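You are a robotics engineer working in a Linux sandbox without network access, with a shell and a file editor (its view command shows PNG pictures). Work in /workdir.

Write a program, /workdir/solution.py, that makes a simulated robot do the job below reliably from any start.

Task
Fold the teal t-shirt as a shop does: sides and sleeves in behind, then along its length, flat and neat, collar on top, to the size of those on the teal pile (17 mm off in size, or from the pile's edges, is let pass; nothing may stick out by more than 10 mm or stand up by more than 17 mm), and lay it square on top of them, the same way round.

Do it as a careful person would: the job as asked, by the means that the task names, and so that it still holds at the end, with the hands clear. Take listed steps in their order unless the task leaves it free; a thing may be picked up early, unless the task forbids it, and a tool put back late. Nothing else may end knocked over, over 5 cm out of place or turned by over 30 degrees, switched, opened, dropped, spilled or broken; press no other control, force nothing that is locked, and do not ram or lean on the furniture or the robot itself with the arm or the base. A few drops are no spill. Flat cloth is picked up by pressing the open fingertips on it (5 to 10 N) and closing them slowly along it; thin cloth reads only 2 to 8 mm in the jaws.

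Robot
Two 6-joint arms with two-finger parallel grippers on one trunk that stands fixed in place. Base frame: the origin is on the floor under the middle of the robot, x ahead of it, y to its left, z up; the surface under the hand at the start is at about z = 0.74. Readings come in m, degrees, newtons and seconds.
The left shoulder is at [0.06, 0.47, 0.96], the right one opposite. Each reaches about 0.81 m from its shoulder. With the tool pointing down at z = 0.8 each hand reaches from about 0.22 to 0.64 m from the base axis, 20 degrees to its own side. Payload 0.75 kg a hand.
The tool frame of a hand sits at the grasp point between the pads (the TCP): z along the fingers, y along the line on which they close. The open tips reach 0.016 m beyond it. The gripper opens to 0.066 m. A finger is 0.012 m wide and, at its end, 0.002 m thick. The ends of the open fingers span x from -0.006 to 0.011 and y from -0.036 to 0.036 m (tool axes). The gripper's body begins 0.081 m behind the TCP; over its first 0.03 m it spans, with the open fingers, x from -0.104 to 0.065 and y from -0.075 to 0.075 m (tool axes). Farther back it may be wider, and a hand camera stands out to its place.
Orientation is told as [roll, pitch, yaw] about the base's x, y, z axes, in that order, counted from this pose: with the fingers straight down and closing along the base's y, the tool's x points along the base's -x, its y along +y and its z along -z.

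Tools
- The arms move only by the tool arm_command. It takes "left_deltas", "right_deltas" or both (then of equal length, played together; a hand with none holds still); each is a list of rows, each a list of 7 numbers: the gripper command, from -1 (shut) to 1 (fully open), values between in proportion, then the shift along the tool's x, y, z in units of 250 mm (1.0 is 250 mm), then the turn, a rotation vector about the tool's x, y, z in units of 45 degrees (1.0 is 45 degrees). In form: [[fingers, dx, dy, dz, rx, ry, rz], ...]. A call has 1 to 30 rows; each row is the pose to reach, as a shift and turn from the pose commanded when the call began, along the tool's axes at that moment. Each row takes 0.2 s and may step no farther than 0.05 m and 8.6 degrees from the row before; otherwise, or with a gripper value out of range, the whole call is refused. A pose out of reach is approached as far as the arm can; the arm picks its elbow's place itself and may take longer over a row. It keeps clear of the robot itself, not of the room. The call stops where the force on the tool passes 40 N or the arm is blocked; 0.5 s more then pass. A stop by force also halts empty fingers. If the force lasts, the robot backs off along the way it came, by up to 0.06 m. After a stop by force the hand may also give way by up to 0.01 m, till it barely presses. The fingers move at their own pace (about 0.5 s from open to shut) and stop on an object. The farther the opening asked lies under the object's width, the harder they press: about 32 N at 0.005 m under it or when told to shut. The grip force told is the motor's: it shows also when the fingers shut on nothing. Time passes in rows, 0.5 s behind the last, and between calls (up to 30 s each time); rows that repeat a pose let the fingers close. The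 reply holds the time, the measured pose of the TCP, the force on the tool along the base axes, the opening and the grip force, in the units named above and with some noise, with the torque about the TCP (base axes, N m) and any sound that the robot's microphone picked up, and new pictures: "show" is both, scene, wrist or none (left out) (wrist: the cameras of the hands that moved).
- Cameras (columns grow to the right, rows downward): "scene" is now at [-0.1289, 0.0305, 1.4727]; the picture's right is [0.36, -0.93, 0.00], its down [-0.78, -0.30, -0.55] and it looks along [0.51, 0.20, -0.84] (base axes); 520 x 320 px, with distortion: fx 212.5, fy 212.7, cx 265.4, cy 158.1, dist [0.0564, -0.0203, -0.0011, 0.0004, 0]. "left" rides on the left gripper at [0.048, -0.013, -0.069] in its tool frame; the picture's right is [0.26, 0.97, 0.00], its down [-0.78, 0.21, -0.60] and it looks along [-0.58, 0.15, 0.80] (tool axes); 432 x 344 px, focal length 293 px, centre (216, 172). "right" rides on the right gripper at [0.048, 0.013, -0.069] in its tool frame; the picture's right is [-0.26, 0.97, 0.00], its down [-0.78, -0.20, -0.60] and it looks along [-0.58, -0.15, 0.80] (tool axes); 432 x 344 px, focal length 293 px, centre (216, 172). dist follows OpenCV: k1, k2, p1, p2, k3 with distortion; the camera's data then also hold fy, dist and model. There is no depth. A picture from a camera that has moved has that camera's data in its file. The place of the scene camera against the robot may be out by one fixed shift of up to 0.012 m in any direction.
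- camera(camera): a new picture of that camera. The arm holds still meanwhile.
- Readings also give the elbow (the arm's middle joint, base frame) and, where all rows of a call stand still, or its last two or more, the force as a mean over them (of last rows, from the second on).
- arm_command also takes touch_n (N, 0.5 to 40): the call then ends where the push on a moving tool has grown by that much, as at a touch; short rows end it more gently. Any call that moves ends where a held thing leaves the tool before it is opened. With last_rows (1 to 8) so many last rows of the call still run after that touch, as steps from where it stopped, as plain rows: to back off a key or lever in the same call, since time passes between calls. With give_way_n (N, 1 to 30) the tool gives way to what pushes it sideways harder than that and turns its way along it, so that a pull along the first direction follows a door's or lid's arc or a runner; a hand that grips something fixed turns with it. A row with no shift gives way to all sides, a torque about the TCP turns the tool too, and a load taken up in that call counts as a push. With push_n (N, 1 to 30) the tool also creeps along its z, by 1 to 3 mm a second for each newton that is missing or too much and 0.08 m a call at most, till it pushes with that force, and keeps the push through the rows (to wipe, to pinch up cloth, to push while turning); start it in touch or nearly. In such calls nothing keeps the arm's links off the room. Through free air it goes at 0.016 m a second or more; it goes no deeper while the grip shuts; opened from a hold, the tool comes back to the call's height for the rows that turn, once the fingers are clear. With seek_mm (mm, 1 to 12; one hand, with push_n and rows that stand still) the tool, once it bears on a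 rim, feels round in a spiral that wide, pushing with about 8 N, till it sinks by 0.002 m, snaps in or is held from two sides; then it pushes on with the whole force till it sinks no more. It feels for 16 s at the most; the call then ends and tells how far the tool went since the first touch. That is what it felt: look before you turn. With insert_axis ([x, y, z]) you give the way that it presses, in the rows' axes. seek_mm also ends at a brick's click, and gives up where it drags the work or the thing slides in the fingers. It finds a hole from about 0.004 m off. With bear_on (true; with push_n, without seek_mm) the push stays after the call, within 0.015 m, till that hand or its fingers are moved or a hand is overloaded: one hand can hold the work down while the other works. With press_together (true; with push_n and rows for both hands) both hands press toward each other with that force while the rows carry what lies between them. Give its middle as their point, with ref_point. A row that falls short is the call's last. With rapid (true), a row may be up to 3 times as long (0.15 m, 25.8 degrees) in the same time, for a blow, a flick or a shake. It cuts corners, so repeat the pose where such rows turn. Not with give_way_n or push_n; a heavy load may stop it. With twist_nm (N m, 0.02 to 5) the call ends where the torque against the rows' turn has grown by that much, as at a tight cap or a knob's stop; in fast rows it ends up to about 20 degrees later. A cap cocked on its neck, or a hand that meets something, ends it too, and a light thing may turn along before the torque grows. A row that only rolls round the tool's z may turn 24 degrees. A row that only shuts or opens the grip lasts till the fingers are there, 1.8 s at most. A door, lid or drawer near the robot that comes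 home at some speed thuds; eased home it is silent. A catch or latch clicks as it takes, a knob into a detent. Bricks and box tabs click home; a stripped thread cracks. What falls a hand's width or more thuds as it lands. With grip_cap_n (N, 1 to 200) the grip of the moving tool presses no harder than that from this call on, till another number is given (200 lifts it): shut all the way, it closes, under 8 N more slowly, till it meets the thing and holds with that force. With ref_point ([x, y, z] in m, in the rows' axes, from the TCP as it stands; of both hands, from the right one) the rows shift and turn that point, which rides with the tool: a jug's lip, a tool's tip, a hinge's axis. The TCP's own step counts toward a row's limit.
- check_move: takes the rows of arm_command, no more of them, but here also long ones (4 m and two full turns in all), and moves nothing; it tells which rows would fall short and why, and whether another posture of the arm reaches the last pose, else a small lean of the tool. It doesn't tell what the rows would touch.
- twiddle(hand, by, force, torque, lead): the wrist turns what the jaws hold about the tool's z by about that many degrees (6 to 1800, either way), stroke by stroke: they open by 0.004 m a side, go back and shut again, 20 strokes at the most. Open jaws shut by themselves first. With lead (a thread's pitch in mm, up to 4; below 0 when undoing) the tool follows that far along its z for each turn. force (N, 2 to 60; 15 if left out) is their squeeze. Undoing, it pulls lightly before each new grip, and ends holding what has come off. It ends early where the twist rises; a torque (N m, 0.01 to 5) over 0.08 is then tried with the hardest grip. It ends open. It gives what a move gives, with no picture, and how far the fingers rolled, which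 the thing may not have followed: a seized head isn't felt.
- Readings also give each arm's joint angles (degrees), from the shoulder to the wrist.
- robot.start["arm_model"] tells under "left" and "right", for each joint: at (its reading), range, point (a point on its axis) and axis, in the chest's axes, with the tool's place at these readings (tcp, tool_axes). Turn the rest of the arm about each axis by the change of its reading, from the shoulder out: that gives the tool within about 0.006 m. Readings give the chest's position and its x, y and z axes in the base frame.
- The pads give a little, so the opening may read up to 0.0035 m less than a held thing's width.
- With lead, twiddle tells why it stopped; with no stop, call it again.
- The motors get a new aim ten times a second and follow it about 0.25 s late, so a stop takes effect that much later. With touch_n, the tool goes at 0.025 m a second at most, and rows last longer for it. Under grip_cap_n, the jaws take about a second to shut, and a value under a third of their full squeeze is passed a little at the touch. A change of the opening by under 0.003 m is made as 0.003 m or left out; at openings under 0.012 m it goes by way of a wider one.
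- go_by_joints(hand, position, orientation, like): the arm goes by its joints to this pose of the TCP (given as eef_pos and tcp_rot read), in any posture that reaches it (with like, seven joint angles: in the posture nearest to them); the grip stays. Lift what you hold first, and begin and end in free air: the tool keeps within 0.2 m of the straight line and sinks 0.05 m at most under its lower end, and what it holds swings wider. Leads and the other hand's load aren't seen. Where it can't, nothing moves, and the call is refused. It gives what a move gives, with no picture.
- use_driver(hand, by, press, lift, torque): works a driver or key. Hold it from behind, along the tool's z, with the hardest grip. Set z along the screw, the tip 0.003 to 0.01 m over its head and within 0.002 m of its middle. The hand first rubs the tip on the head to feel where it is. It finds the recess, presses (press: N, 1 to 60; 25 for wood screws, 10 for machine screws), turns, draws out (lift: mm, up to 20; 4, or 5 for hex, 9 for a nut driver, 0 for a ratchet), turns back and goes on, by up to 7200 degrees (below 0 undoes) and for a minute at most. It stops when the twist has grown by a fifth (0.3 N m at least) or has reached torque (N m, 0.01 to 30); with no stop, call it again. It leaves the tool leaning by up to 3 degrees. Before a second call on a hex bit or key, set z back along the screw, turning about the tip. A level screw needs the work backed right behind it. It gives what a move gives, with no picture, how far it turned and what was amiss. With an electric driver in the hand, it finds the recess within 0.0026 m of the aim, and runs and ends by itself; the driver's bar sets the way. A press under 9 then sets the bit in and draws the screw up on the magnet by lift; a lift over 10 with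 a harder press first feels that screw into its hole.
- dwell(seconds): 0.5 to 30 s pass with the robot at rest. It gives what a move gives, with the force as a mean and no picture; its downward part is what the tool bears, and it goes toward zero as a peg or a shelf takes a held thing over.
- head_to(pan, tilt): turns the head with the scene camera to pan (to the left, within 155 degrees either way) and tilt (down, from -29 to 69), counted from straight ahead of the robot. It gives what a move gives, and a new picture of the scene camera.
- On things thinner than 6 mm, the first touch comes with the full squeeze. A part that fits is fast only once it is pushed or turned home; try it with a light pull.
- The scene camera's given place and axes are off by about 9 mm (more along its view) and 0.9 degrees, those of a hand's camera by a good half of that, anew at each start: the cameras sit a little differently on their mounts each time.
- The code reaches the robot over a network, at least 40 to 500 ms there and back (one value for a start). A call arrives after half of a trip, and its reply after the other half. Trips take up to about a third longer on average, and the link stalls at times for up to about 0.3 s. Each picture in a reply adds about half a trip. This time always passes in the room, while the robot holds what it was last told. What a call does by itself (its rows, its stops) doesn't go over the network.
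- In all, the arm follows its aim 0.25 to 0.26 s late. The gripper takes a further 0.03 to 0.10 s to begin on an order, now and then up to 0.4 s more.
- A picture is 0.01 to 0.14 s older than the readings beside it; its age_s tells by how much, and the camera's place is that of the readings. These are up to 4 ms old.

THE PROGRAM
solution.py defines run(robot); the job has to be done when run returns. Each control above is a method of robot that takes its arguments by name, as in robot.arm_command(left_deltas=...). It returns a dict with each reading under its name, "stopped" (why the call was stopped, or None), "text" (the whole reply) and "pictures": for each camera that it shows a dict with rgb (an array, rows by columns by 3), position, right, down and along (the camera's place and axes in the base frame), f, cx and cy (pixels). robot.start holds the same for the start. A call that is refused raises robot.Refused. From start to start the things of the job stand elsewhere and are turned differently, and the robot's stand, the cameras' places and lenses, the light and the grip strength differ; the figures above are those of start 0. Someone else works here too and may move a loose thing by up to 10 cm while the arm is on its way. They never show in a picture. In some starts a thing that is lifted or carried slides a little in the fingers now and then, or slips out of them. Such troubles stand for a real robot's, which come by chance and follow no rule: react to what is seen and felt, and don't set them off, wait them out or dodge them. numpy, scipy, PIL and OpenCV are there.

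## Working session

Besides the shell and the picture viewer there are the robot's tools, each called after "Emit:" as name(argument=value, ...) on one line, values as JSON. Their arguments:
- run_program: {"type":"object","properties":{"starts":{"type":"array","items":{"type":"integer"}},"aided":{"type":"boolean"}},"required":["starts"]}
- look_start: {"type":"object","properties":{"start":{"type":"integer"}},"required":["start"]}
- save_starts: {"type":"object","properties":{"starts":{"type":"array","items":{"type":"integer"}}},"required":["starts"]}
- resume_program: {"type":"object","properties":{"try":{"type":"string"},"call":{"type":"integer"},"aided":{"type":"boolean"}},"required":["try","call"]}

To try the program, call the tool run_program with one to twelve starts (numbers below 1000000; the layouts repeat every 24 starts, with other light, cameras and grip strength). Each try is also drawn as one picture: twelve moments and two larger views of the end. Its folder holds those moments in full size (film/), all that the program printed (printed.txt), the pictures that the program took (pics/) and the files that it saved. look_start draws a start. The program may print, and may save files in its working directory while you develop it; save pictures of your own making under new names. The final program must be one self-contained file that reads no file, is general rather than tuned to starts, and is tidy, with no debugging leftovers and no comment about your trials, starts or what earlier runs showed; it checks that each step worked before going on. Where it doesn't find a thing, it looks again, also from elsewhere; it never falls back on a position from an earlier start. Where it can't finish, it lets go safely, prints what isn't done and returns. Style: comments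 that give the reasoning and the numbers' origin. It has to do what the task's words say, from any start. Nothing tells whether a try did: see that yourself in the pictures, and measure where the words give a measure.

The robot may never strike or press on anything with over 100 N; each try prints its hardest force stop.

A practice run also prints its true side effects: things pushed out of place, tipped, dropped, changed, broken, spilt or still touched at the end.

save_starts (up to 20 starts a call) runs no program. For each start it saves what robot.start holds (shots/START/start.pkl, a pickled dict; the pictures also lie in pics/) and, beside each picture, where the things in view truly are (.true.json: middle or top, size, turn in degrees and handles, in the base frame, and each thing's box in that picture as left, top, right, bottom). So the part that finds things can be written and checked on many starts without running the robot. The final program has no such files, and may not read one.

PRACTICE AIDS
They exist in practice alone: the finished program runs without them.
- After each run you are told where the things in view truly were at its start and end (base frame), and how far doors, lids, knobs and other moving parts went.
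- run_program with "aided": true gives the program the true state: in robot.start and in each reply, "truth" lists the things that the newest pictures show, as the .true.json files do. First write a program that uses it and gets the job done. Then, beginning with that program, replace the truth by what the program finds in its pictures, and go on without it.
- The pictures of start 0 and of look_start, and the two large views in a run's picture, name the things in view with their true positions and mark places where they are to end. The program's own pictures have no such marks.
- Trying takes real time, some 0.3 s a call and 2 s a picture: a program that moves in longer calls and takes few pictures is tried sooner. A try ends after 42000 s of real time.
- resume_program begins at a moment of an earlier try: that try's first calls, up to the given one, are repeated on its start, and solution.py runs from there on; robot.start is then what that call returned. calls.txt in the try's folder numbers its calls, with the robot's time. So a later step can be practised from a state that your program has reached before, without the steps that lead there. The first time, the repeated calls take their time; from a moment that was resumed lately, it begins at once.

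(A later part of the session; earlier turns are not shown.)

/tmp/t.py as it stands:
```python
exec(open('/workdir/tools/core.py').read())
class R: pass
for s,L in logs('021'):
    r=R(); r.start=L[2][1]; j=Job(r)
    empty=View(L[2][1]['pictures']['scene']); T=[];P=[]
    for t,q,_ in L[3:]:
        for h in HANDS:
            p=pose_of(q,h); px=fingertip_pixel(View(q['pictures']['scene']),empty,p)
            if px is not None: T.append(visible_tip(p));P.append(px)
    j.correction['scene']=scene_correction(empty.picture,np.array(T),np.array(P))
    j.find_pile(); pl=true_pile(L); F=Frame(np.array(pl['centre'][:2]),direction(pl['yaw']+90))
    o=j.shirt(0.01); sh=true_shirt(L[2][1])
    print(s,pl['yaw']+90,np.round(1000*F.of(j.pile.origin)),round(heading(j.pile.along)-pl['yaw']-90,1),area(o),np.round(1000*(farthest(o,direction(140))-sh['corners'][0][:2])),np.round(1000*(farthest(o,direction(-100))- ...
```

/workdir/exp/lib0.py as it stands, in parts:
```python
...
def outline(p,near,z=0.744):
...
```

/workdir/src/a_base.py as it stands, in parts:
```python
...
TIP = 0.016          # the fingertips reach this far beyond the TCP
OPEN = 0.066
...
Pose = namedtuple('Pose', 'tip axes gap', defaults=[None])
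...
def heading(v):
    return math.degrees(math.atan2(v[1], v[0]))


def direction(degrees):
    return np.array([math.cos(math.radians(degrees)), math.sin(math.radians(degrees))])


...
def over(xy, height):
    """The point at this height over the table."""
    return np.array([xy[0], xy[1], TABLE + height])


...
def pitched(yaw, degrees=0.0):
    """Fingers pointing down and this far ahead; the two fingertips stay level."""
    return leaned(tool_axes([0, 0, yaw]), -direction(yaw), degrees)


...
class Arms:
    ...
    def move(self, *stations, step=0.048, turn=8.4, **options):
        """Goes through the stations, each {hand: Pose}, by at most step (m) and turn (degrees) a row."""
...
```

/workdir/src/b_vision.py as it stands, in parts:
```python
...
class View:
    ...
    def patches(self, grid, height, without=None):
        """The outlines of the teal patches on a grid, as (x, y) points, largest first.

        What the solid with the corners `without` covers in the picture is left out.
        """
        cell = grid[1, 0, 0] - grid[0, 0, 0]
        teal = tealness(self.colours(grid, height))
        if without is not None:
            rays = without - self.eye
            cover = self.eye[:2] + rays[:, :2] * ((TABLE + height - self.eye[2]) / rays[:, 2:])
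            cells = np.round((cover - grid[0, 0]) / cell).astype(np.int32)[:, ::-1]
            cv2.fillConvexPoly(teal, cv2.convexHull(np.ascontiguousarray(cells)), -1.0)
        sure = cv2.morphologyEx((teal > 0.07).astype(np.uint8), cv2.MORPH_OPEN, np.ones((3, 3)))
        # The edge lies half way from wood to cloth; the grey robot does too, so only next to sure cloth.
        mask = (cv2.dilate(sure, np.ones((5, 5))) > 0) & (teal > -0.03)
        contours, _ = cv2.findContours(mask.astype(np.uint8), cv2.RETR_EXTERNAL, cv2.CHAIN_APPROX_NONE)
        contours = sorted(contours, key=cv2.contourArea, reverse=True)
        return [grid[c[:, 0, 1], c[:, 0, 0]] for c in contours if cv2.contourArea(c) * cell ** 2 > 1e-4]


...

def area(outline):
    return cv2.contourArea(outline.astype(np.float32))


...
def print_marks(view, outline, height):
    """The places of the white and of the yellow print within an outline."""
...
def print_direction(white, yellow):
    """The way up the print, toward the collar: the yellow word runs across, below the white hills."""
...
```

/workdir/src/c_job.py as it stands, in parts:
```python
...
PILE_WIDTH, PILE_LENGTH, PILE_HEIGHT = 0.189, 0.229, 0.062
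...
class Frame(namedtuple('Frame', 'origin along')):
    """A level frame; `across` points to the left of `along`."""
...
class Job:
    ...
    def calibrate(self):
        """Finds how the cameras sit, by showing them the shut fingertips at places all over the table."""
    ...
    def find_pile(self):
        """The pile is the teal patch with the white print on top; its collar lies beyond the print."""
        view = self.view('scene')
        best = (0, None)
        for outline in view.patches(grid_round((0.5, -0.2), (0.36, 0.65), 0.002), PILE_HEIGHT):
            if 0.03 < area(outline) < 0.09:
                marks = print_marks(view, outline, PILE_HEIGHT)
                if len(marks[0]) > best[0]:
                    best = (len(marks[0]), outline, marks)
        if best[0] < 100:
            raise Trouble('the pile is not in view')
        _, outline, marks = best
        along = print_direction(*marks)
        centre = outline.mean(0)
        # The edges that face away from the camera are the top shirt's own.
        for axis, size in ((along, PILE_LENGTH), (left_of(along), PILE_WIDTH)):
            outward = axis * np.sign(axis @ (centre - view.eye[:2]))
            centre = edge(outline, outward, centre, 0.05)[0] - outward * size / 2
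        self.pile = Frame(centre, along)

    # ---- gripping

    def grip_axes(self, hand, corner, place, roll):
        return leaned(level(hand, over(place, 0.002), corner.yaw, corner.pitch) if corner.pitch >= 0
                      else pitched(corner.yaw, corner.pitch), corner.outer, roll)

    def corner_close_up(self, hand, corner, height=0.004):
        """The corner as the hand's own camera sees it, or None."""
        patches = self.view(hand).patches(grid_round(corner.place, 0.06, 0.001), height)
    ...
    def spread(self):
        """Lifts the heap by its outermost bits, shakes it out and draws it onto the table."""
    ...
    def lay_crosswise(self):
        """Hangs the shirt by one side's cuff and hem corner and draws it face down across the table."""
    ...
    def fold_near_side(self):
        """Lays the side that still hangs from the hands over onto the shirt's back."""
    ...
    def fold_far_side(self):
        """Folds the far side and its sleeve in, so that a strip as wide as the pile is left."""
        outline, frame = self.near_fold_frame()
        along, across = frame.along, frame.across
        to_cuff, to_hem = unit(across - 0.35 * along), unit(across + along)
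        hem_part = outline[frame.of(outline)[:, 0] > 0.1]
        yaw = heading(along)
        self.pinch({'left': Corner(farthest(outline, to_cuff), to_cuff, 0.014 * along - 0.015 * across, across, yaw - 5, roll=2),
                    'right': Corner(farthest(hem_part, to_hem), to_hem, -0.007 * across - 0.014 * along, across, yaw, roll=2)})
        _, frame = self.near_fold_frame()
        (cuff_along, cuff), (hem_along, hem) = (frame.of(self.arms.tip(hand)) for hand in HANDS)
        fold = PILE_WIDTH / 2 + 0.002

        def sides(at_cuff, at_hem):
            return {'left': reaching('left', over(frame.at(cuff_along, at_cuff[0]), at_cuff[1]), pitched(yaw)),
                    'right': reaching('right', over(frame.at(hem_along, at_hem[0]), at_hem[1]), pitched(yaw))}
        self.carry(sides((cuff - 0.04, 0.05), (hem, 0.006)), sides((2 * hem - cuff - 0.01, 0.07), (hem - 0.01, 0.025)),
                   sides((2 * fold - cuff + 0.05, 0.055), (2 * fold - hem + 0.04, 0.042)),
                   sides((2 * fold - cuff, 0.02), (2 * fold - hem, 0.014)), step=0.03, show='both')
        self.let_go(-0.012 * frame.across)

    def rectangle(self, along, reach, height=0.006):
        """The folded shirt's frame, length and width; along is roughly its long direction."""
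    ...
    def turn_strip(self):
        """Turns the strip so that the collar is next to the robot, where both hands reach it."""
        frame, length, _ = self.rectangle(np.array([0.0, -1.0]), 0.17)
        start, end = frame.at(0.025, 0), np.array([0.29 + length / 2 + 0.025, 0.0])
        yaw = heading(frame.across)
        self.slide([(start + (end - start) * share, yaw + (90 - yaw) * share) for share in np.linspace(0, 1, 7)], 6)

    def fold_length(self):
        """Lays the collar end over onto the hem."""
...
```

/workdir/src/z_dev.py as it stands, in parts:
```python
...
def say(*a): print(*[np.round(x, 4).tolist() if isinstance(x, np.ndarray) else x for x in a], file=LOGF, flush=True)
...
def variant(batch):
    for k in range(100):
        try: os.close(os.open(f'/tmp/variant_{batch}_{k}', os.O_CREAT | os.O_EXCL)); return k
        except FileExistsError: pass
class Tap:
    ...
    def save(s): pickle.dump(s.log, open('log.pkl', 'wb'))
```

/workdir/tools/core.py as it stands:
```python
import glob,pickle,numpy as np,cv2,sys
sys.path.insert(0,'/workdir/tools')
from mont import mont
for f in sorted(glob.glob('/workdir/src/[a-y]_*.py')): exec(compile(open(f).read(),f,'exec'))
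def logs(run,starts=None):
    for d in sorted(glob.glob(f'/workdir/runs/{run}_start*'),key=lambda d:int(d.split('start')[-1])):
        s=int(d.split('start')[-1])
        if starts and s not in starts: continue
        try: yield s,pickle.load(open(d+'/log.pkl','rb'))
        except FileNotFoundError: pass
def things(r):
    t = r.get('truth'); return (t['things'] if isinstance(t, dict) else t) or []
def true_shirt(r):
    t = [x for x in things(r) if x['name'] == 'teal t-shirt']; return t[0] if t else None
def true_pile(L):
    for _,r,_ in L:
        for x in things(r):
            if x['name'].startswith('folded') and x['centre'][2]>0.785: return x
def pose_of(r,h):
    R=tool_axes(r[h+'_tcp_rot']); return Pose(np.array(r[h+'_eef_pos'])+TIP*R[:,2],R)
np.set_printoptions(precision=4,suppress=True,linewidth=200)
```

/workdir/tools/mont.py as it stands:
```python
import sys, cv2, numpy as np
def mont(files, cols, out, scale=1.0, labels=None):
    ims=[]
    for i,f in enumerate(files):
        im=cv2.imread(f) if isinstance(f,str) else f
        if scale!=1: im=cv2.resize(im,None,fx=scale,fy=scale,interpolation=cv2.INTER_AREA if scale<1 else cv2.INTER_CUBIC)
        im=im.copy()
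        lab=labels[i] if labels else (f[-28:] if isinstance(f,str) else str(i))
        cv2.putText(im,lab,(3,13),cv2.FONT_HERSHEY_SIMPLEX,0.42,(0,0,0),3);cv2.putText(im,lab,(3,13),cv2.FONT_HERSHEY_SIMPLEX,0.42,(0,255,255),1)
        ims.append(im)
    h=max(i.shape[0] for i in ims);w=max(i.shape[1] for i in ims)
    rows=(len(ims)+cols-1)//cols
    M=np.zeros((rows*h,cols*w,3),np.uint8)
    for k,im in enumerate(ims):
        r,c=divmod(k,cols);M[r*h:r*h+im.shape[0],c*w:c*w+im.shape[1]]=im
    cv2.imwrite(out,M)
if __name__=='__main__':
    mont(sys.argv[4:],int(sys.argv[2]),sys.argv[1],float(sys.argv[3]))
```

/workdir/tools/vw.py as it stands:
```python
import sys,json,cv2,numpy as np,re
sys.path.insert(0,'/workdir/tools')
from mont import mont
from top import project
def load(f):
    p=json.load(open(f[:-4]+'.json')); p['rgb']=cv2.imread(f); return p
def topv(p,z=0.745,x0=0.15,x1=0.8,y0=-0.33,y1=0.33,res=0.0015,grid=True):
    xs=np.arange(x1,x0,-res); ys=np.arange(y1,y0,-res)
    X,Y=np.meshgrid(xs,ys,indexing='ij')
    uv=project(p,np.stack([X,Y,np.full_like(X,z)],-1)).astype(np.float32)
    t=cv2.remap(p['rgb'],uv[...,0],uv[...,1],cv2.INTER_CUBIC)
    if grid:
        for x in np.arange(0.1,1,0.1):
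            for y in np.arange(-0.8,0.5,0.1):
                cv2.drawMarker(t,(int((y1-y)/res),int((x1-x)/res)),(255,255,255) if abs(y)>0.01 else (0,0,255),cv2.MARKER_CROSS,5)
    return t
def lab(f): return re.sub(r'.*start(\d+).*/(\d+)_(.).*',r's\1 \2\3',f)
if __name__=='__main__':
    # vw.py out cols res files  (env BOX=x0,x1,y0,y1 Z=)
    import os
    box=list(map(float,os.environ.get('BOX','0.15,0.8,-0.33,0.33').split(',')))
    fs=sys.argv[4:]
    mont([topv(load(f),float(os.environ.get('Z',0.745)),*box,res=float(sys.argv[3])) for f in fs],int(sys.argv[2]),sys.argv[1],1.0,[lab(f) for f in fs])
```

View /workdir/v/a.png

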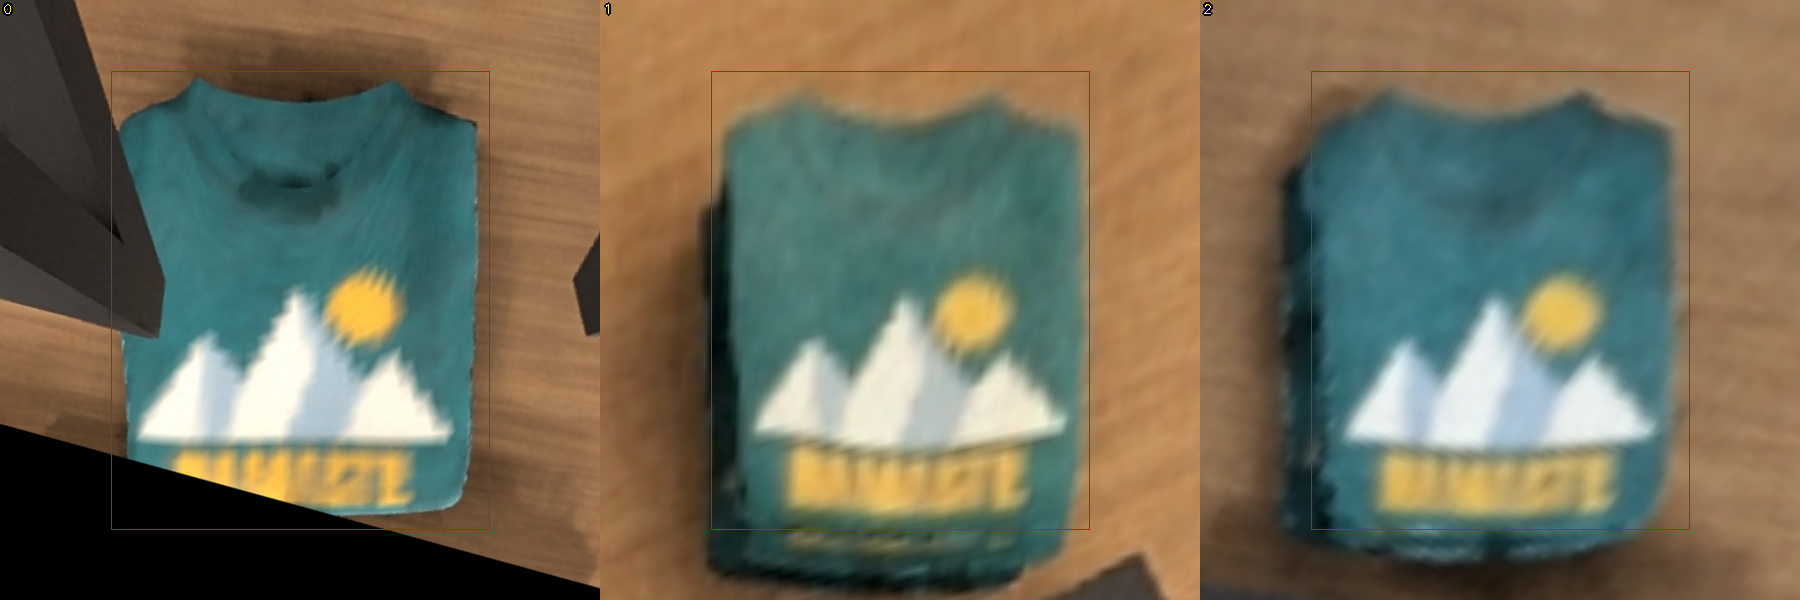

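```bash
cd /workdir && python - <<'E'
s=open('src/b_vision.py').read()
s=s.replace('''def area(outline):
    return cv2.contourArea(outline.astype(np.float32))''','''def area(outline):
    return cv2.contourArea(cv2.convexHull(outline.astype(np.float32)))''')
s=s.replace("        return [grid[c[:, 0, 1], c[:, 0, 0]] for c in contours if","        return [grid[c[:, 0, 1], c[:, 0, 0]] for c in contours if")
open('src/b_vision.py','w').write(s)
s=open('src/c_job.py').read()
a=s.index("        _, outline, marks = best"); b=s.index("    # ---- gripping")
s=s[:a]+'''        white, yellow = best[2]
        along = print_direction(white, yellow)
        self.pile = Frame(white.mean(0) + 0.052 * along, along)

'''+s[b:]
s=s.replace("marks = print_marks(view, outline, PILE_HEIGHT)","marks = print_marks(view, outline, PILE_HEIGHT - 0.003)")
s=s.replace("fold = PILE_WIDTH / 2 + 0.002","fold = PILE_WIDTH / 2 - 0.002")
open('src/c_job.py','w').write(s)
E
python /tmp/t.py
cat > exp/f1.py <<'E'
P=dict(deep=0.006,out=12,roll=4,open=0.04,back=0.0,short=0.0,lean=0,sweep=0.03); P['raise']=0.18
def job(robot):
    k=variant('f1')
    if k%2: P.update(out=28,back=0.055,lean=24); P['raise']=0.24
    if (k//2)%2: P.update(open=0.03,deep=0.008)
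    say('variant',k,P)
    j=Job(robot); robot.job=j
    j.calibrate(); j.find_pile()
    pickle.dump((j.correction,tuple(j.pile)),open('state.pkl','wb'))
    j.spread(); j.lay_crosswise(); j.fold_near_side(); j.fold_far_side(); j.turn_strip(); j.fold_length()
    inspect_package(j)
def inspect_package(j):
    f,l,w=j.rectangle(np.array([1.,0]),0.07); say('PACK',f.origin,heading(f.along),l,w)
    for eye,at,yaw in ((over(f.at(-0.05,-0.03),0.33),over(f.origin,0.02),heading(f.along)+60),(over(f.at(-0.02,-0.24),0.09),over(f.at(0,-0.05),0.02),None)):
        d=at-eye; yaw=heading(d) if yaw is None else yaw
        R=pitched(yaw,90-math.degrees(math.atan2(-d[2],d[:2]@direction(yaw)))-26)
        st={'right':Pose(eye-R@np.array([0.048,0.013,-0.069-TIP]),R,OPEN)}
        j.arms.move(st,st,show='wrist')
def _spy(name):
    f=getattr(Job,name)
    def wrapped(self,*a,**k):
        r=f(self,*a,**k); say('  >',name,*[x for x in a if isinstance(x,str)],*([a[1].place] if name=='corner_close_up' else []),'->',r); return r
    setattr(Job,name,wrapped)
for n in ('corner_close_up','rectangle'): _spy(n)
def run(robot):
    t=Tap(robot)
    try: job(t)
    except Trouble as e: say('TROUBLE',e); print('TROUBLE',e)
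    finally: t.save()
E
cat src/a_base.py src/b_vision.py src/c_job.py src/z_dev.py exp/f1.py > solution.py; python -m pyflakes solution.py 2>/dev/null | head
```

```text
0 -4.0 [ 2. -1.] 1.5 0.03392400144704072 [ 2. -3.] [20. -5.]
1 -1.0 [5. 3.] 2.5 0.03323199973751964 [4. 2.] [6. 1.]
2 -27.0 [ 2. -2.] 0.7 0.031581999914191694 [ 8. 10.] [6. 4.]
3 16.0 [ 0. -1.] 2.0 0.033583999992612856 [2. 0.] [13. -2.]
4 12.0 [ 12. -11.] 2.4 0.034554002435416065 [13. -1.] [23. -4.]
5 13.0 [ 4. -4.] 3.2 0.03212799982030699 [9. 5.] [10. -0.]
7 -22.0 [-7. -0.] 0.5 0.035037997862964715 [4. 0.] [23. -4.]
8 20.0 [-2. 26.] 4.0 0.03394400028525302 [5. 5.] [23. -1.]
11 8.0 [1. 3.] 1.3 0.03361799921911961 [18. 26.] [5. 5.]
14 -30.0 [10.  3.] 0.9 0.03542000128135092 [14. 16.] [16.  8.]
```

Emit:
run_program(starts=[0,1,2,3,4,5,6,7,8,9,11,14], aided=true)

```text
start 0: the program ran to its end; ended at 109 s after 35 calls; force stops 0; side effects: souvenir tee is still touched; picture: runs/023_start0/film.png
truly, at the start (base frame, m): teal t-shirt middle [0.423, 0.073, 0.768], its own corners (two of the hem, then the upper outer ends) [[0.37, 0.112, 0.742], [0.367, 0.02, 0.742], [0.386, -0.016, 0.741], [0.41, 0.166, 0.741]], the middle of its top edge [0.51, 0.02, 0.742], 21% lying open; folded teal t-shirt middle [0.45, -0.392, 0.792], turned -94.0 degrees
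truly, at the end (base frame, m): teal t-shirt middle [0.368, 0.034, 0.751], its own corners (two of the hem, then the upper outer ends) [[0.508, -0.148, 0.744], [0.361, -0.127, 0.757], [0.349, 0.176, 0.765], [0.402, 0.087, 0.758]], the middle of its top edge [0.318, -0.005, 0.746], 42% lying open; folded teal t-shirt middle [0.458, -0.397, 0.75], turned -95.0 degrees; folded teal t-shirt middle [0.45, -0.392, 0.792], turned -94.0 degrees; folded teal t-shirt middle [0.453, -0.401, 0.771], turned -93.0 degrees
TROUBLE the cloth slipped out of the fingers

start 1: the program ran to its end; ended at 160 s after 54 calls; force stops 0; side effects: none; picture: runs/023_start1/film.png
truly, at the start (base frame, m): teal t-shirt middle [0.398, 0.022, 0.768], its own corners (two of the hem, then the upper outer ends) [[0.335, 0.039, 0.742], [0.365, -0.048, 0.742], [0.395, -0.075, 0.741], [0.353, 0.104, 0.741]], the middle of its top edge [0.498, 0.003, 0.742], 21% lying open
truly, at the end (base frame, m): teal t-shirt middle [0.467, 0.019, 0.75], its own corners (two of the hem, then the upper outer ends) [[0.667, -0.07, 0.763], [0.613, -0.116, 0.762], [0.361, 0.096, 0.755], [0.376, 0.04, 0.766]], the middle of its top edge [0.306, 0.109, 0.742], 47% lying open
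TROUBLE the cloth does not come into the fingers

start 2: the program ran to its end; ended at 112 s after 39 calls; force stops 0; side effects: souvenir tee is still touched; picture: runs/023_start2/film.png
truly, at the start (base frame, m): teal t-shirt middle [0.386, -0.03, 0.768], its own corners (two of the hem, then the upper outer ends) [[0.321, -0.022, 0.742], [0.363, -0.104, 0.742], [0.397, -0.125, 0.741], [0.329, 0.045, 0.741]], the middle of its top edge [0.487, -0.034, 0.742], 20% lying open; folded teal t-shirt middle [0.357, -0.592, 0.792], turned -117.0 degrees; folded teal t-shirt middle [0.356, -0.596, 0.771], turned -116.0 degrees; folded teal t-shirt middle [0.363, -0.593, 0.75], turned -119.0 degrees
truly, at the end (base frame, m): teal t-shirt middle [0.381, 0.047, 0.802], its own corners (two of the hem, then the upper outer ends) [[0.562, 0.012, 0.757], [0.528, -0.075, 0.756], [0.3, 0.094, 0.892], [0.378, 0.1, 0.768]], the middle of its top edge [0.289, 0.103, 0.931], 42% lying open
TROUBLE a move was cut short

start 3: the program ran to its end; ended at 140 s after 54 calls; force stops 0; side effects: none; picture: runs/023_start3/film.png
truly, at the start (base frame, m): teal t-shirt middle [0.446, -0.095, 0.768], its own corners (two of the hem, then the upper outer ends) [[0.388, -0.065, 0.742], [0.399, -0.156, 0.742], [0.423, -0.189, 0.741], [0.419, -0.006, 0.741]], the middle of its top edge [0.54, -0.135, 0.742], 21% lying open
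truly, at the end (base frame, m): teal t-shirt middle [0.477, 0.021, 0.749], its own corners (two of the hem, then the upper outer ends) [[0.649, -0.103, 0.758], [0.544, -0.141, 0.757], [0.403, 0.116, 0.753], [0.39, 0.052, 0.765]], the middle of its top edge [0.325, 0.119, 0.742], 48% lying open
TROUBLE the cloth does not come into the fingers

start 4: the program ran to its end; ended at 110 s after 40 calls; force stops 0; side effects: none; picture: runs/023_start4/film.png
truly, at the start (base frame, m): teal t-shirt middle [0.535, -0.14, 0.768], its own corners (two of the hem, then the upper outer ends) [[0.474, -0.116, 0.742], [0.494, -0.206, 0.742], [0.521, -0.236, 0.741], [0.499, -0.054, 0.741]], the middle of its top edge [0.632, -0.17, 0.742], 20% lying open; folded teal t-shirt middle [0.541, -0.53, 0.792], turned -78.0 degrees
truly, at the end (base frame, m): teal t-shirt middle [0.462, 0.022, 0.749], its own corners (two of the hem, then the upper outer ends) [[0.67, -0.07, 0.749], [0.575, -0.146, 0.755], [0.417, 0.123, 0.744], [0.383, 0.072, 0.767]], the middle of its top edge [0.313, 0.124, 0.742], 49% lying open
TROUBLE a corner is not where it was seen

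start 5: the program ran to its end; ended at 141 s after 64 calls; force stops 0; side effects: none; picture: runs/023_start5/film.png
truly, at the start (base frame, m): teal t-shirt middle [0.4, -0.067, 0.768], its own corners (two of the hem, then the upper outer ends) [[0.336, -0.052, 0.742], [0.369, -0.138, 0.742], [0.4, -0.164, 0.741], [0.352, 0.013, 0.741]], the middle of its top edge [0.501, -0.083, 0.742], 20% lying open
truly, at the end (base frame, m): teal t-shirt middle [0.476, 0.021, 0.748], its own corners (two of the hem, then the upper outer ends) [[0.679, -0.082, 0.742], [0.581, -0.143, 0.757], [0.4, 0.122, 0.755], [0.396, 0.075, 0.776]], the middle of its top edge [0.326, 0.136, 0.742], 50% lying open
TROUBLE the cloth does not come into the fingers

start 6: the program ran to its end; ended at 81 s after 26 calls; force stops 0; side effects: none; picture: runs/023_start6/film.png
truly, at the start (base frame, m): teal t-shirt middle [0.457, 0.142, 0.768], its own corners (two of the hem, then the upper outer ends) [[0.392, 0.152, 0.742], [0.431, 0.069, 0.742], [0.465, 0.046, 0.741], [0.403, 0.218, 0.741]], the middle of its top edge [0.558, 0.134, 0.742], 21% lying open; folded teal t-shirt middle [0.473, -0.405, 0.792], turned -57.0 degrees; folded teal t-shirt middle [0.479, -0.413, 0.771], turned -56.0 degrees; folded teal t-shirt middle [0.48, -0.405, 0.75], turned -59.0 degrees
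truly, at the end (base frame, m): teal t-shirt middle [0.384, 0.043, 0.747], its own corners (two of the hem, then the upper outer ends) [[0.509, -0.175, 0.742], [0.289, -0.161, 0.763], [0.4, 0.173, 0.745], [0.59, 0.139, 0.741]], the middle of its top edge [0.349, 0.222, 0.742], 70% lying open; folded teal t-shirt middle [0.473, -0.405, 0.792], turned -57.0 degrees; folded teal t-shirt middle [0.48, -0.405, 0.75], turned -59.0 degrees; folded teal t-shirt middle [0.479, -0.413, 0.771], turned -56.0 degrees
TROUBLE a corner is not where it was seen

start 7: the program ran to its end; ended at 84 s after 36 calls; force stops 0; side effects: none; picture: runs/023_start7/film.png
truly, at the start (base frame, m): teal t-shirt middle [0.464, -0.069, 0.768], its own corners (two of the hem, then the upper outer ends) [[0.412, -0.03, 0.742], [0.407, -0.121, 0.742], [0.425, -0.158, 0.741], [0.454, 0.023, 0.741]], the middle of its top edge [0.549, -0.125, 0.742], 20% lying open; folded teal t-shirt middle [0.427, -0.647, 0.792], turned -112.0 degrees; folded teal t-shirt middle [0.426, -0.655, 0.771], turned -110.0 degrees; folded teal t-shirt middle [0.433, -0.649, 0.75], turned -113.0 degrees
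truly, at the end (base frame, m): teal t-shirt middle [0.39, 0.048, 0.746], its own corners (two of the hem, then the upper outer ends) [[0.504, -0.177, 0.742], [0.309, -0.165, 0.756], [0.409, 0.155, 0.745], [0.6, 0.154, 0.743]], the middle of its top edge [0.353, 0.228, 0.742], 71% lying open
TROUBLE a corner is not where it was seen

start 8: the program ran to its end; ended at 82 s after 31 calls; force stops 0; side effects: none; picture: runs/023_start8/film.png
truly, at the start (base frame, m): teal t-shirt middle [0.381, -0.036, 0.768], its own corners (two of the hem, then the upper outer ends) [[0.33, 0.005, 0.742], [0.321, -0.086, 0.742], [0.338, -0.123, 0.741], [0.373, 0.057, 0.741]], the middle of its top edge [0.464, -0.095, 0.742], 20% lying open; folded teal t-shirt middle [0.325, -0.515, 0.792], turned -70.0 degrees; folded teal t-shirt middle [0.331, -0.522, 0.771], turned -69.0 degrees; folded teal t-shirt middle [0.335, -0.512, 0.75], turned -72.0 degrees
truly, at the end (base frame, m): teal t-shirt middle [0.41, 0.036, 0.745], its own corners (two of the hem, then the upper outer ends) [[0.522, -0.196, 0.742], [0.304, -0.178, 0.758], [0.438, 0.162, 0.749], [0.628, 0.127, 0.748]], the middle of its top edge [0.393, 0.232, 0.743], 76% lying open; folded teal t-shirt middle [0.325, -0.515, 0.792], turned -70.0 degrees; folded teal t-shirt middle [0.335, -0.512, 0.75], turned -72.0 degrees; folded teal t-shirt middle [0.331, -0.522, 0.771], turned -69.0 degrees
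TROUBLE a corner is not where it was seen

start 9: the program ran to its end; ended at 109 s after 50 calls; force stops 0; side effects: souvenir tee is still touched; picture: runs/023_start9/film.png
truly, at the start (base frame, m): teal t-shirt middle [0.358, -0.017, 0.768], its own corners (two of the hem, then the upper outer ends) [[0.307, 0.025, 0.742], [0.298, -0.067, 0.742], [0.315, -0.104, 0.741], [0.351, 0.076, 0.741]], the middle of its top edge [0.441, -0.076, 0.742], 21% lying open
truly, at the end (base frame, m): teal t-shirt middle [0.387, 0.037, 0.748], its own corners (two of the hem, then the upper outer ends) [[0.485, -0.187, 0.743], [0.296, -0.16, 0.765], [0.404, 0.138, 0.753], [0.595, 0.132, 0.741]], the middle of its top edge [0.362, 0.207, 0.749], 66% lying open; folded teal t-shirt middle [0.545, -0.595, 0.792], turned -119.0 degrees; folded teal t-shirt middle [0.55, -0.596, 0.75], turned -120.0 degrees; folded teal t-shirt middle [0.542, -0.598, 0.771], turned -118.0 degrees
TROUBLE the cloth does not come into the fingers

start 11: the program ran to its end; ended at 157 s after 74 calls; force stops 0; side effects: none; picture: runs/023_start11/film.png
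truly, at the start (base frame, m): teal t-shirt middle [0.446, 0.076, 0.768], its own corners (two of the hem, then the upper outer ends) [[0.381, 0.069, 0.742], [0.44, -0.001, 0.742], [0.478, -0.015, 0.741], [0.375, 0.136, 0.741]], the middle of its top edge [0.546, 0.094, 0.742], 20% lying open; folded teal t-shirt middle [0.354, -0.384, 0.792], turned -82.0 degrees; folded teal t-shirt middle [0.36, -0.385, 0.771], turned -81.0 degrees; folded teal t-shirt middle [0.365, -0.379, 0.75], turned -84.0 degrees
truly, at the end (base frame, m): teal t-shirt middle [0.478, 0.019, 0.749], its own corners (two of the hem, then the upper outer ends) [[0.674, -0.068, 0.766], [0.64, -0.105, 0.767], [0.383, 0.101, 0.747], [0.429, 0.081, 0.752]], the middle of its top edge [0.307, 0.097, 0.742], 47% lying open; folded teal t-shirt middle [0.354, -0.384, 0.792], turned -82.0 degrees; folded teal t-shirt middle [0.365, -0.379, 0.75], turned -84.0 degrees; folded teal t-shirt middle [0.36, -0.385, 0.771], turned -81.0 degrees
TROUBLE the cloth does not come into the fingers

start 14: the program ran to its end; ended at 88 s after 26 calls; force stops 0; side effects: none; picture: runs/023_start14/film.png
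truly, at the start (base frame, m): teal t-shirt middle [0.485, 0.049, 0.768], its own corners (two of the hem, then the upper outer ends) [[0.42, 0.058, 0.742], [0.46, -0.024, 0.742], [0.493, -0.047, 0.741], [0.43, 0.125, 0.741]], the middle of its top edge [0.586, 0.041, 0.742], 20% lying open; folded teal t-shirt middle [0.475, -0.495, 0.792], turned -120.0 degrees
truly, at the end (base frame, m): teal t-shirt middle [0.39, 0.049, 0.747], its own corners (two of the hem, then the upper outer ends) [[0.499, -0.17, 0.742], [0.297, -0.162, 0.749], [0.401, 0.114, 0.747], [0.597, 0.138, 0.741]], the middle of its top edge [0.366, 0.231, 0.742], 71% lying open; folded teal t-shirt middle [0.475, -0.495, 0.792], turned -120.0 degrees; folded teal t-shirt middle [0.473, -0.499, 0.771], turned -119.0 degrees; folded teal t-shirt middle [0.48, -0.497, 0.75], turned -121.0 degrees
TROUBLE a corner is not where it was seen
```

```bash
cd /workdir && cat > tools/pinches.py <<'E'
import sys
exec(open('/workdir/tools/core.py').read())
for s,L in logs(sys.argv[1]):
    out=[]; last=None
    for i,(t,r,c) in enumerate(L):
        if '.pinch!' in t:
            st=t.split('.')[-2]
            if st!=last: out.append('| '+st[:9]); last=st
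            out.append(''.join(f"{h[0].upper()}{r[h+'_finger_gap']*1000:.1f}" for h in c))
    print(s,' '.join(out),'| end',L[-1][0].split('.',1)[-1])
E
python tools/pinches.py 023; BOX=0.18,0.8,-0.3,0.38 python tools/pics.py v/a.png 8 0.7 023 'top:spread.let_go,top:near_side.let_go,top:far_side.let_go,top:turn_strip.slide.stand' 0,1,2,3,4,5,6,7,8,9,11,14
```

```text
0 | spread L3.4R3.1 | lay_cross L8.1R7.3 | fold_far_ L39.5R39.8 L7.0R8.1 | end fold_far_side.carry both
1 | spread L2.9R2.4 | lay_cross L3.5R3.2 | fold_far_ L2.4R4.0 | fold_leng L30.1R29.9 L30.1R29.9 L30.1R29.9 L30.1R29.9 | end fold_length.pinch both
2 | spread L1.3R1.8 | lay_cross L3.0R2.9 | fold_far_ L2.9R2.2 | fold_leng L1.8R6.5 | end fold_length.carry both
3 | spread L3.5R1.9 | lay_cross L3.0R3.0 | fold_far_ L2.7R3.0 | fold_leng L39.7R40.0 L39.7R40.0 L39.7R40.0 L39.7R40.0 | end fold_length.pinch both
4 | spread L3.4R3.1 | lay_cross L2.9R2.5 | fold_far_ L2.7R2.9 | fold_leng L39.4R40.0 | end fold_length.pinch both
5 | spread L3.5R2.0 | lay_cross L2.3R2.9 | fold_far_ L40.0R40.0 L39.7R39.7 L3.5R4.1 | fold_leng L40.0R40.0 L40.0R40.0 L40.0R40.0 L40.0R40.0 | end fold_length.pinch both
6 | spread L3.2R1.8 | lay_cross L2.8R2.8 | end fold_far_side.pinch both
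7 | spread L2.2R3.2 | lay_cross L40.0R40.2 L5.0R3.2 | fold_far_ L39.8R39.8 | end fold_far_side.pinch both
8 | spread L3.6R3.0 | lay_cross L39.6R39.9 L2.1R3.0 | end fold_far_side.pinch both
9 | spread L3.1R3.6 | lay_cross L0.0R2.8 L6.2 | fold_far_ L39.8R39.8 L40.0R40.0 L39.5R39.5 L39.5R39.5 | end fold_far_side.pinch both
11 | spread L3.8R2.8 | lay_cross L40.0R39.5 L39.8R40.0 L1.6R2.9 | fold_far_ L40.0R39.8 L40.0R40.0 L4.4R2.9 | fold_leng L39.7R39.8 L40.0R39.8 L39.6R40.0 L39.6R40.0 | end fold_length.pinch both
14 | spread L2.6R2.0 | lay_cross L2.6R2.0 | end fold_far_side.pinch both
```

View /workdir/v/a.png

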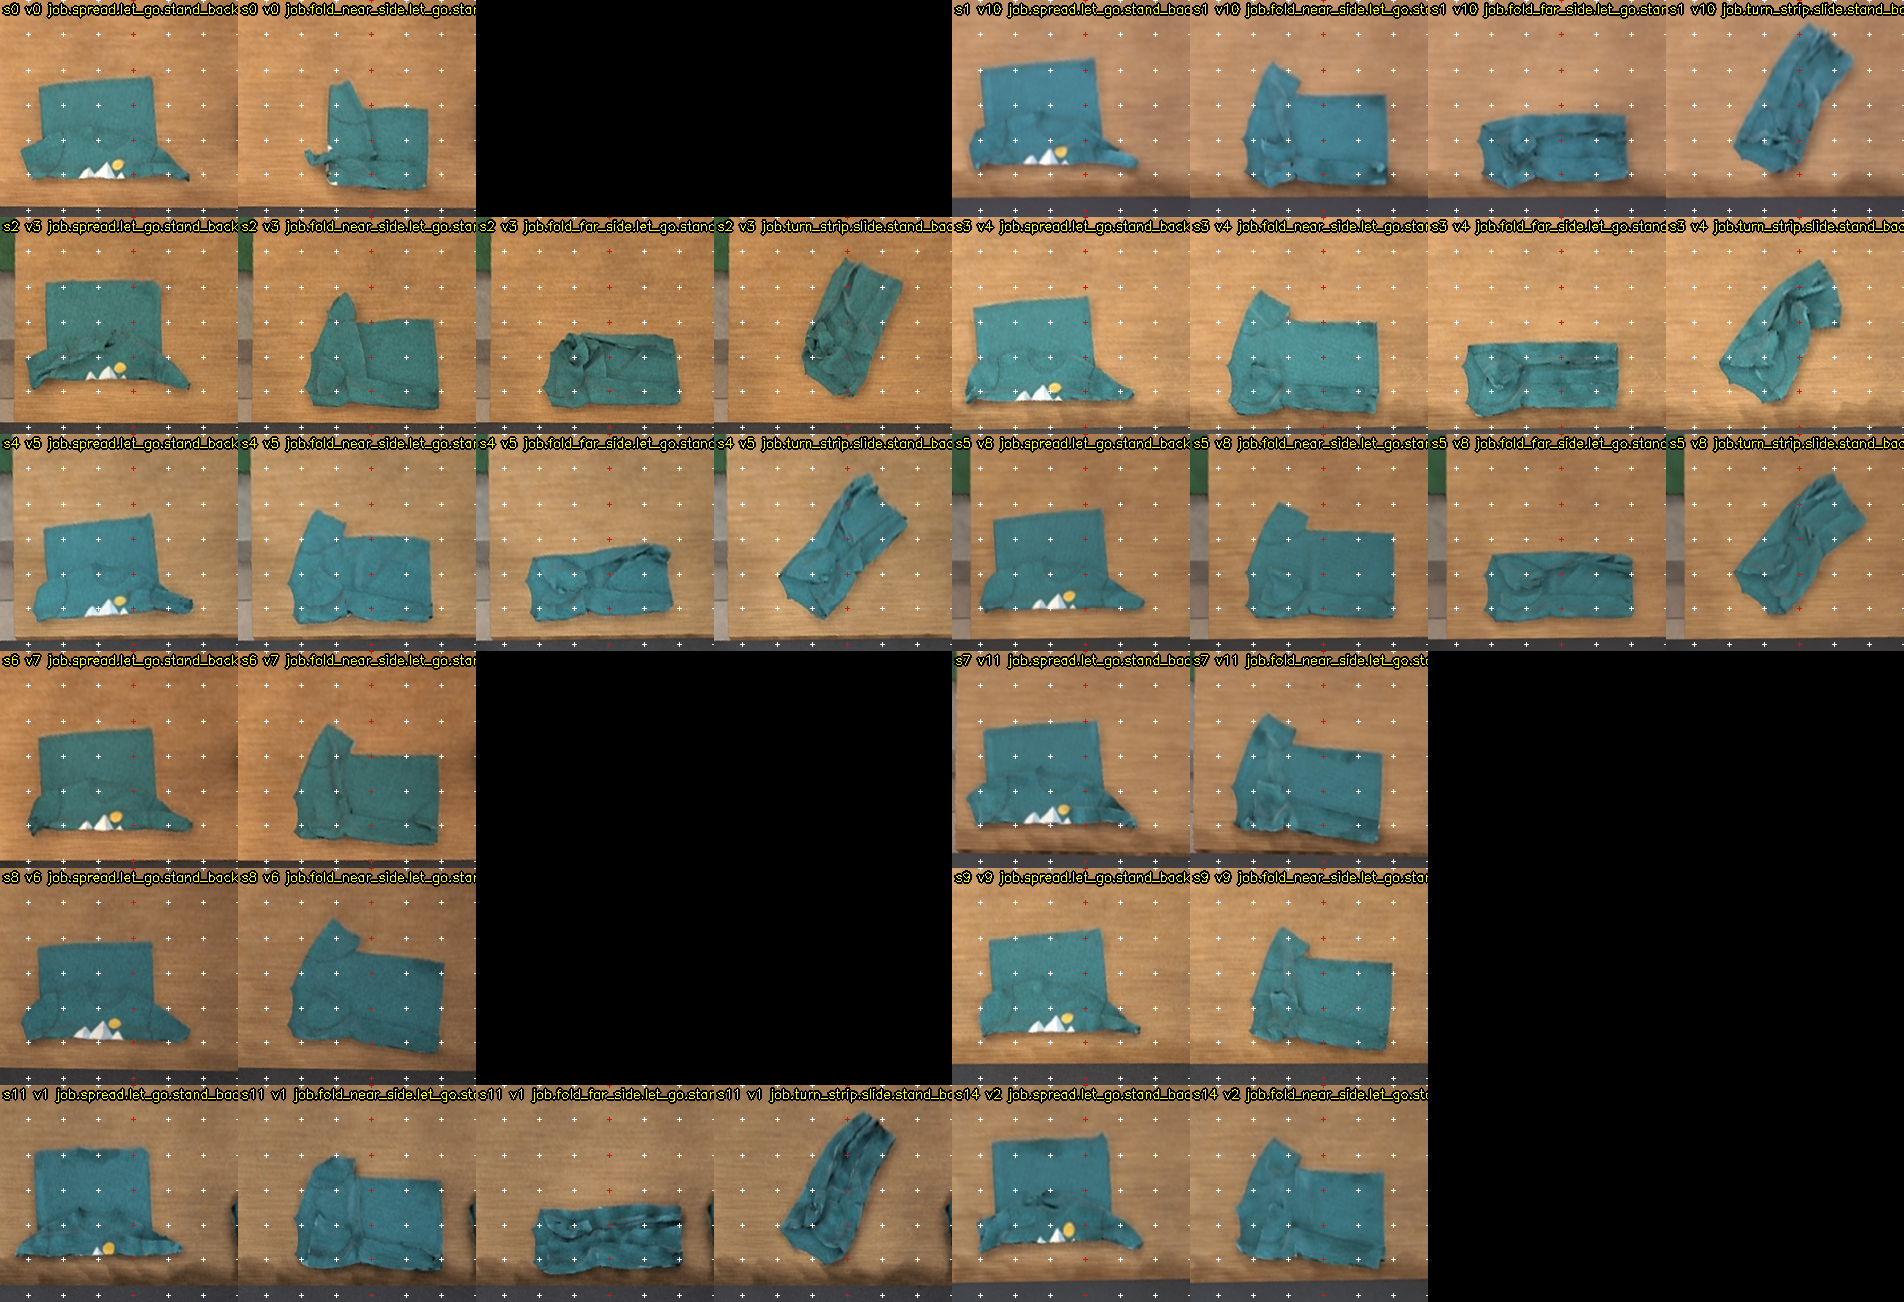

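```bash
cd /workdir && grep -v "     shirt" runs/023_start5/log.txt | sed -n '/fold_far_side/,$p' | cut -c1-230 | head -42; python - <<'E'
import pickle
L=pickle.load(open('/workdir/runs/023_start5/log.pkl','rb'))
for t,r,c in L:
    if 'far_side.pinch!' in t: print(r['text'][:900]); break
E
grep -h "out of reach" runs/023_start*/log.txt | cut -c1-260 | head -12
```

```text
[26] job.fold_far_side.pinch both t=73.4 real=985  
     left tip [0.5854, 0.1309, 0.7724] [-5.5, -49.6, -92.7] err [-7, 4, -10] F [-4.6, 1.2, 1.3] gap 0.0661 
     right tip [0.5041, -0.18, 0.776] [-2.9, -0.6, -92.1] err [-5, -7, -6] F [-2.7, -1.3, 0.6] gap 0.0661 
  > corner_close_up left [0.6076, 0.14] -> [0.6105, 0.1471]
  > corner_close_up right [0.5156, -0.1876] -> [0.5103, -0.1895]
[27] job.fold_far_side.pinch both t=74.3 real=986  ['left hand out of reach, approached as far as the arm can: row 1 (row 1: joint 2 at its end (1 is at the shoulder); short by 0.013 m and 0.0 degrees)']
     left tip [0.5881, 0.1308, 0.7632] [-5.2, -49.8, -93.4] err [-14, -5, -1] F [-4.5, 2.1, 1.2] gap 0.04 !!slack -0.007
     right tip [0.504, -0.1775, 0.7567] [-2.9, -0.4, -92.4] err [-5, -8, -7] F [-3.2, -1.9, 0.5] gap 0.04 
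[28] job.fold_far_side.pinch both t=75.1 real=988  ['left hand out of reach, approached as far as the arm can: row 1 (row 1: joint 2 at its end (1 is at the shoulder); short by 0.01 m and 1.0 degrees)']
     left tip [0.5937, 0.1361, 0.7612] [-2.9, -50.0, -94.9] err [-2, -4, 10] F [1.2, -0.8, 0.2] gap 0.04 !!slack -0.006
     right tip [0.5079, -0.1726, 0.7538] [-1.4, 0.1, -92.3] err [4, 3, 3] F [-0.7, 0.2, 0.6] gap 0.04 
[29] job.fold_far_side.pinch! both t=76.0 real=998  ['left hand out of reach, approached as far as the arm can: row 1 (row 1: joint 2 at its end (1 is at the shoulder); short by 0.007 m and 0.0 degrees)']
     left tip [0.5935, 0.1363, 0.758] [-2.9, -50.1, -94.7] err [-2, -4, 8] F [1.3, -0.8, 1.3] gap 0.04 !!slack -0.006
     right tip [0.5057, -0.173, 0.7497] [-1.6, 0.2, -92.3] err [2, 2, -1] F [-0.1, 0.6, 0.3] gap 0.04 
[30] job.fold_far_side.pinch both t=77.4 real=1027  
     left tip [0.5881, 0.1373, 0.7546] [-5.2, -49.9, -93.3] err [-5, 1, -15] F [-1.4, 0.6, -0.4] gap 0.02 
     right tip [0.5015, -0.1756, 0.7497] [-2.7, -0.5, -92.3] err [-4, -3, -12] F [1.2, 1.3, -1.5] gap 0.02 
[31] job.fold_far_side.pinch both t=78.7 real=1052  ['left hand out of reach, approached as far as the arm can: row 1 (row 1: joint 2 at its end (1 is at the shoulder); short by 0.006 m and 2.0 degrees)']
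     left tip [0.5901, 0.1364, 0.7698] [-7.3, -49.8, -91.5] err [-5, 3, -12] F [-3.1, 1.6, 0.3] gap 0.0658 !!slack -0.006
     right tip [0.4968, -0.1761, 0.7738] [-7.1, -0.8, -91.9] err [-7, -1, -8] F [-2.1, -0.5, -0.1] gap 0.0658 
  > corner_close_up left [0.6105, 0.1471] -> [0.6104, 0.1482]
  > corner_close_up right [0.5103, -0.1895] -> [0.5099, -0.1906]
[32] job.fold_far_side.pinch both t=80.1 real=1053  ['left hand out of reach, approached as far as the arm can: row 1 (row 1: joint 2 at its end (1 is at the shoulder); short by 0.008 m and 1.0 degrees)']
     left tip [0.591, 0.1373, 0.7706] [-7.3, -49.9, -91.4] err [-3, -4, 7] F [-0.7, 0.3, 1.0] gap 0.0397 !!slack -0.007
     right tip [0.506, -0.1744, 0.7708] [-5.5, 0.6, -92.3] err [4, 2, 7] F [-1.0, -0.6, 1.1] gap 0.0397 
[33] job.fold_far_side.pinch both t=80.9 real=1054  ['left hand out of reach, approached as far as the arm can: row 1 (row 1: joint 2 at its end (1 is at the shoulder); short by 0.017 m and 1.0 degrees)']
     left tip [0.5912, 0.1387, 0.7678] [-7.2, -49.8, -91.4] err [-3, -2, 17] F [2.2, -0.7, 0.1] gap 0.0397 !!slack -0.009
     right tip [0.5042, -0.1758, 0.7543] [-5.4, 0.6, -92.4] err [2, 1, 3] F [1.2, 1.1, 0.7] gap 0.0397 
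[34] job.fold_far_side.pinch! both t=81.8 real=1065  ['left hand out of reach, approached as far as the arm can: row 1 (row 1: joint 2 at its end (1 is at the shoulder); short by 0.015 m and 1.0 degrees)']
     left tip [0.5912, 0.1387, 0.7673] [-7.1, -49.9, -91.5] err [-3, -3, 17] F [1.6, 0.2, 0.4] gap 0.0397 !!slack -0.009
     right tip [0.4993, -0.1801, 0.744] [-6.6, -0.6, -92.2] err [-3, -4, -7] F [-3.1, -1.1, -0.2] gap 0.0397 
[35] job.fold_far_side.pinch both t=83.2 real=1103  
     left tip [0.5874, 0.1399, 0.7688] [-9.2, -50.1, -90.0] err [-4, 1, -11] F [-2.5, 1.1, -0.6] gap 0.0197 !!slack -0.002
     right tip [0.4957, -0.1821, 0.7444] [-7.4, -1.1, -92.0] err [-4, -2, -12] F [0.7, 0.7, -1.5] gap 0.0197 
[36] job.fold_far_side.pinch both t=84.5 real=1129  
     left tip [0.5928, 0.1416, 0.7683] [-0.8, -50.0, -96.0] err [0, 7, -14] F [4.3, -0.9, -2.1] gap 0.0661 
     right tip [0.4993, -0.1772, 0.7704] [0.3, -0.3, -91.6] err [-2, -1, -12] F [3.1, 1.6, -0.9] gap 0.0655 
  > corner_close_up left [0.6104, 0.1482] -> [0.6102, 0.1482]
  > corner_close_up right [0.5099, -0.1906] -> [0.5068, -0.1928]
[37] job.fold_far_side.pinch both t=85.4 real=1130  
     left tip [0.5939, 0.1392, 0.7643] [1.1, -50.2, -97.2] err [4, 4, 0] F [2.2, -0.6, 0.4] gap 0.04 
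     right tip [0.4976, -0.178, 0.7613] [1.0, 0.1, -92.0] err [1, -1, -3] F [1.1, 1.0, -0.1] gap 0.0394 
time_s: 76.0
left_eef_pos: [0.5953, 0.1485, 0.7683]
left_tcp_rot: [-2.9, -50.1, -94.7]
left_contact_force: [1.3, -0.8, 1.3]
left_torque: [0.04, 0.0, -0.02]
left_finger_gap: 0.04
left_finger_force: 0.0
left_joint angles: [17.0, 70.7, 0.0, 40.0, 53.6, 70.5, -98.8]
left_elbow: [0.3497, 0.3821, 1.003]
left hand out of reach, approached as far as the arm can: row 1 (row 1: joint 2 at its end (1 is at the shoulder); short by 0.007 m and 0.0 degrees)
right_eef_pos: [0.5061, -0.1731, 0.7657]
right_tcp_rot: [-1.6, 0.2, -92.3]
right_contact_force: [-0.1, 0.6, 0.3]
right_torque: [-0.03, -0.02, 0.0]
right_finger_gap: 0.04
right_finger_force: 0.0
right_joint angles: [33.2, 51.5, 0.0, 65.2, 1.3, 64.4, 125.0]
right_elbow: [0.287, -0.3211, 1.1]
left joints allow a turn about the tool's z of: [70.0, -30.0]
right joints allow a turn about the tool's z of: [50.0, -300.0]
chest position: [-0.0001, -0.0, 0.9
[20] job.lay_crosswise.pinch! both t=61.0 real=656  ['right hand out of reach, approached as far as the arm can: row 5 (row 5: joint 2 at its end (1 is at the shoulder); short by 0.0 m and 0.0 degrees)']
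[29] job.fold_far_side.pinch! both t=89.3 real=1277  ['left hand out of reach, approached as far as the arm can: row 2 (row 2: joint 2 at its end (1 is at the shoulder); short by 0.0 m and 0.0 degrees)']
[34] job.fold_far_side.pinch! both t=104.0 real=1539  ['left hand out of reach, approached as far as the arm can: row 5 (row 5: joint 2 at its end (1 is at the shoulder); short by 0.0 m and 0.0 degrees)']
[35] job.fold_length.pinch both t=128.1 real=1662  ['right hand out of reach, approached as far as the arm can: row 17 (row 17: joint 6 at its end (1 is at the shoulder); short by 0.034 m and 8.0 degrees)']
[36] job.fold_length.pinch both t=130.1 real=1663  ['right hand out of reach, approached as far as the arm can: row 1 (row 1: joint 6 at its end (1 is at the shoulder); short by 0.033 m and 4.0 degrees)']
[37] job.fold_length.pinch both t=131.7 real=1665  ['right hand out of reach, approached as far as the arm can: row 1 (row 1: joint 6 at its end (1 is at the shoulder); short by 0.033 m and 4.0 degrees)']
[38] job.fold_length.pinch! both t=133.2 real=1669  ['right hand out of reach, approached as far as the arm can: row 1 (row 1: joint 6 at its end (1 is at the shoulder); short by 0.031 m and 3.0 degrees)']
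[40] job.fold_length.pinch both t=136.9 real=1692  ['right hand out of reach, approached as far as the arm can: row 1 (row 1: joint 6 at its end (1 is at the shoulder); short by 0.028 m and 5.0 degrees)']
[41] job.fold_length.pinch both t=138.9 real=1693  ['right hand out of reach, approached as far as the arm can: row 1 (row 1: joint 6 at its end (1 is at the shoulder); short by 0.034 m and 4.0 degrees)']
[42] job.fold_length.pinch both t=140.5 real=1697  ['right hand out of reach, approached as far as the arm can: row 1 (row 1: joint 6 at its end (1 is at the shoulder); short by 0.038 m and 4.0 degrees)']
[43] job.fold_length.pinch! both t=141.9 real=1701  ['right hand out of reach, approached as far as the arm can: row 1 (row 1: joint 6 at its end (1 is at the shoulder); short by 0.037 m and 4.0 degrees)']
[45] job.fold_length.pinch both t=145.1 real=1725  ['right hand out of reach, approached as far as the arm can: row 1 (row 1: joint 6 at its end (1 is at the shoulder); short by 0.034 m and 4.0 degrees)']
```

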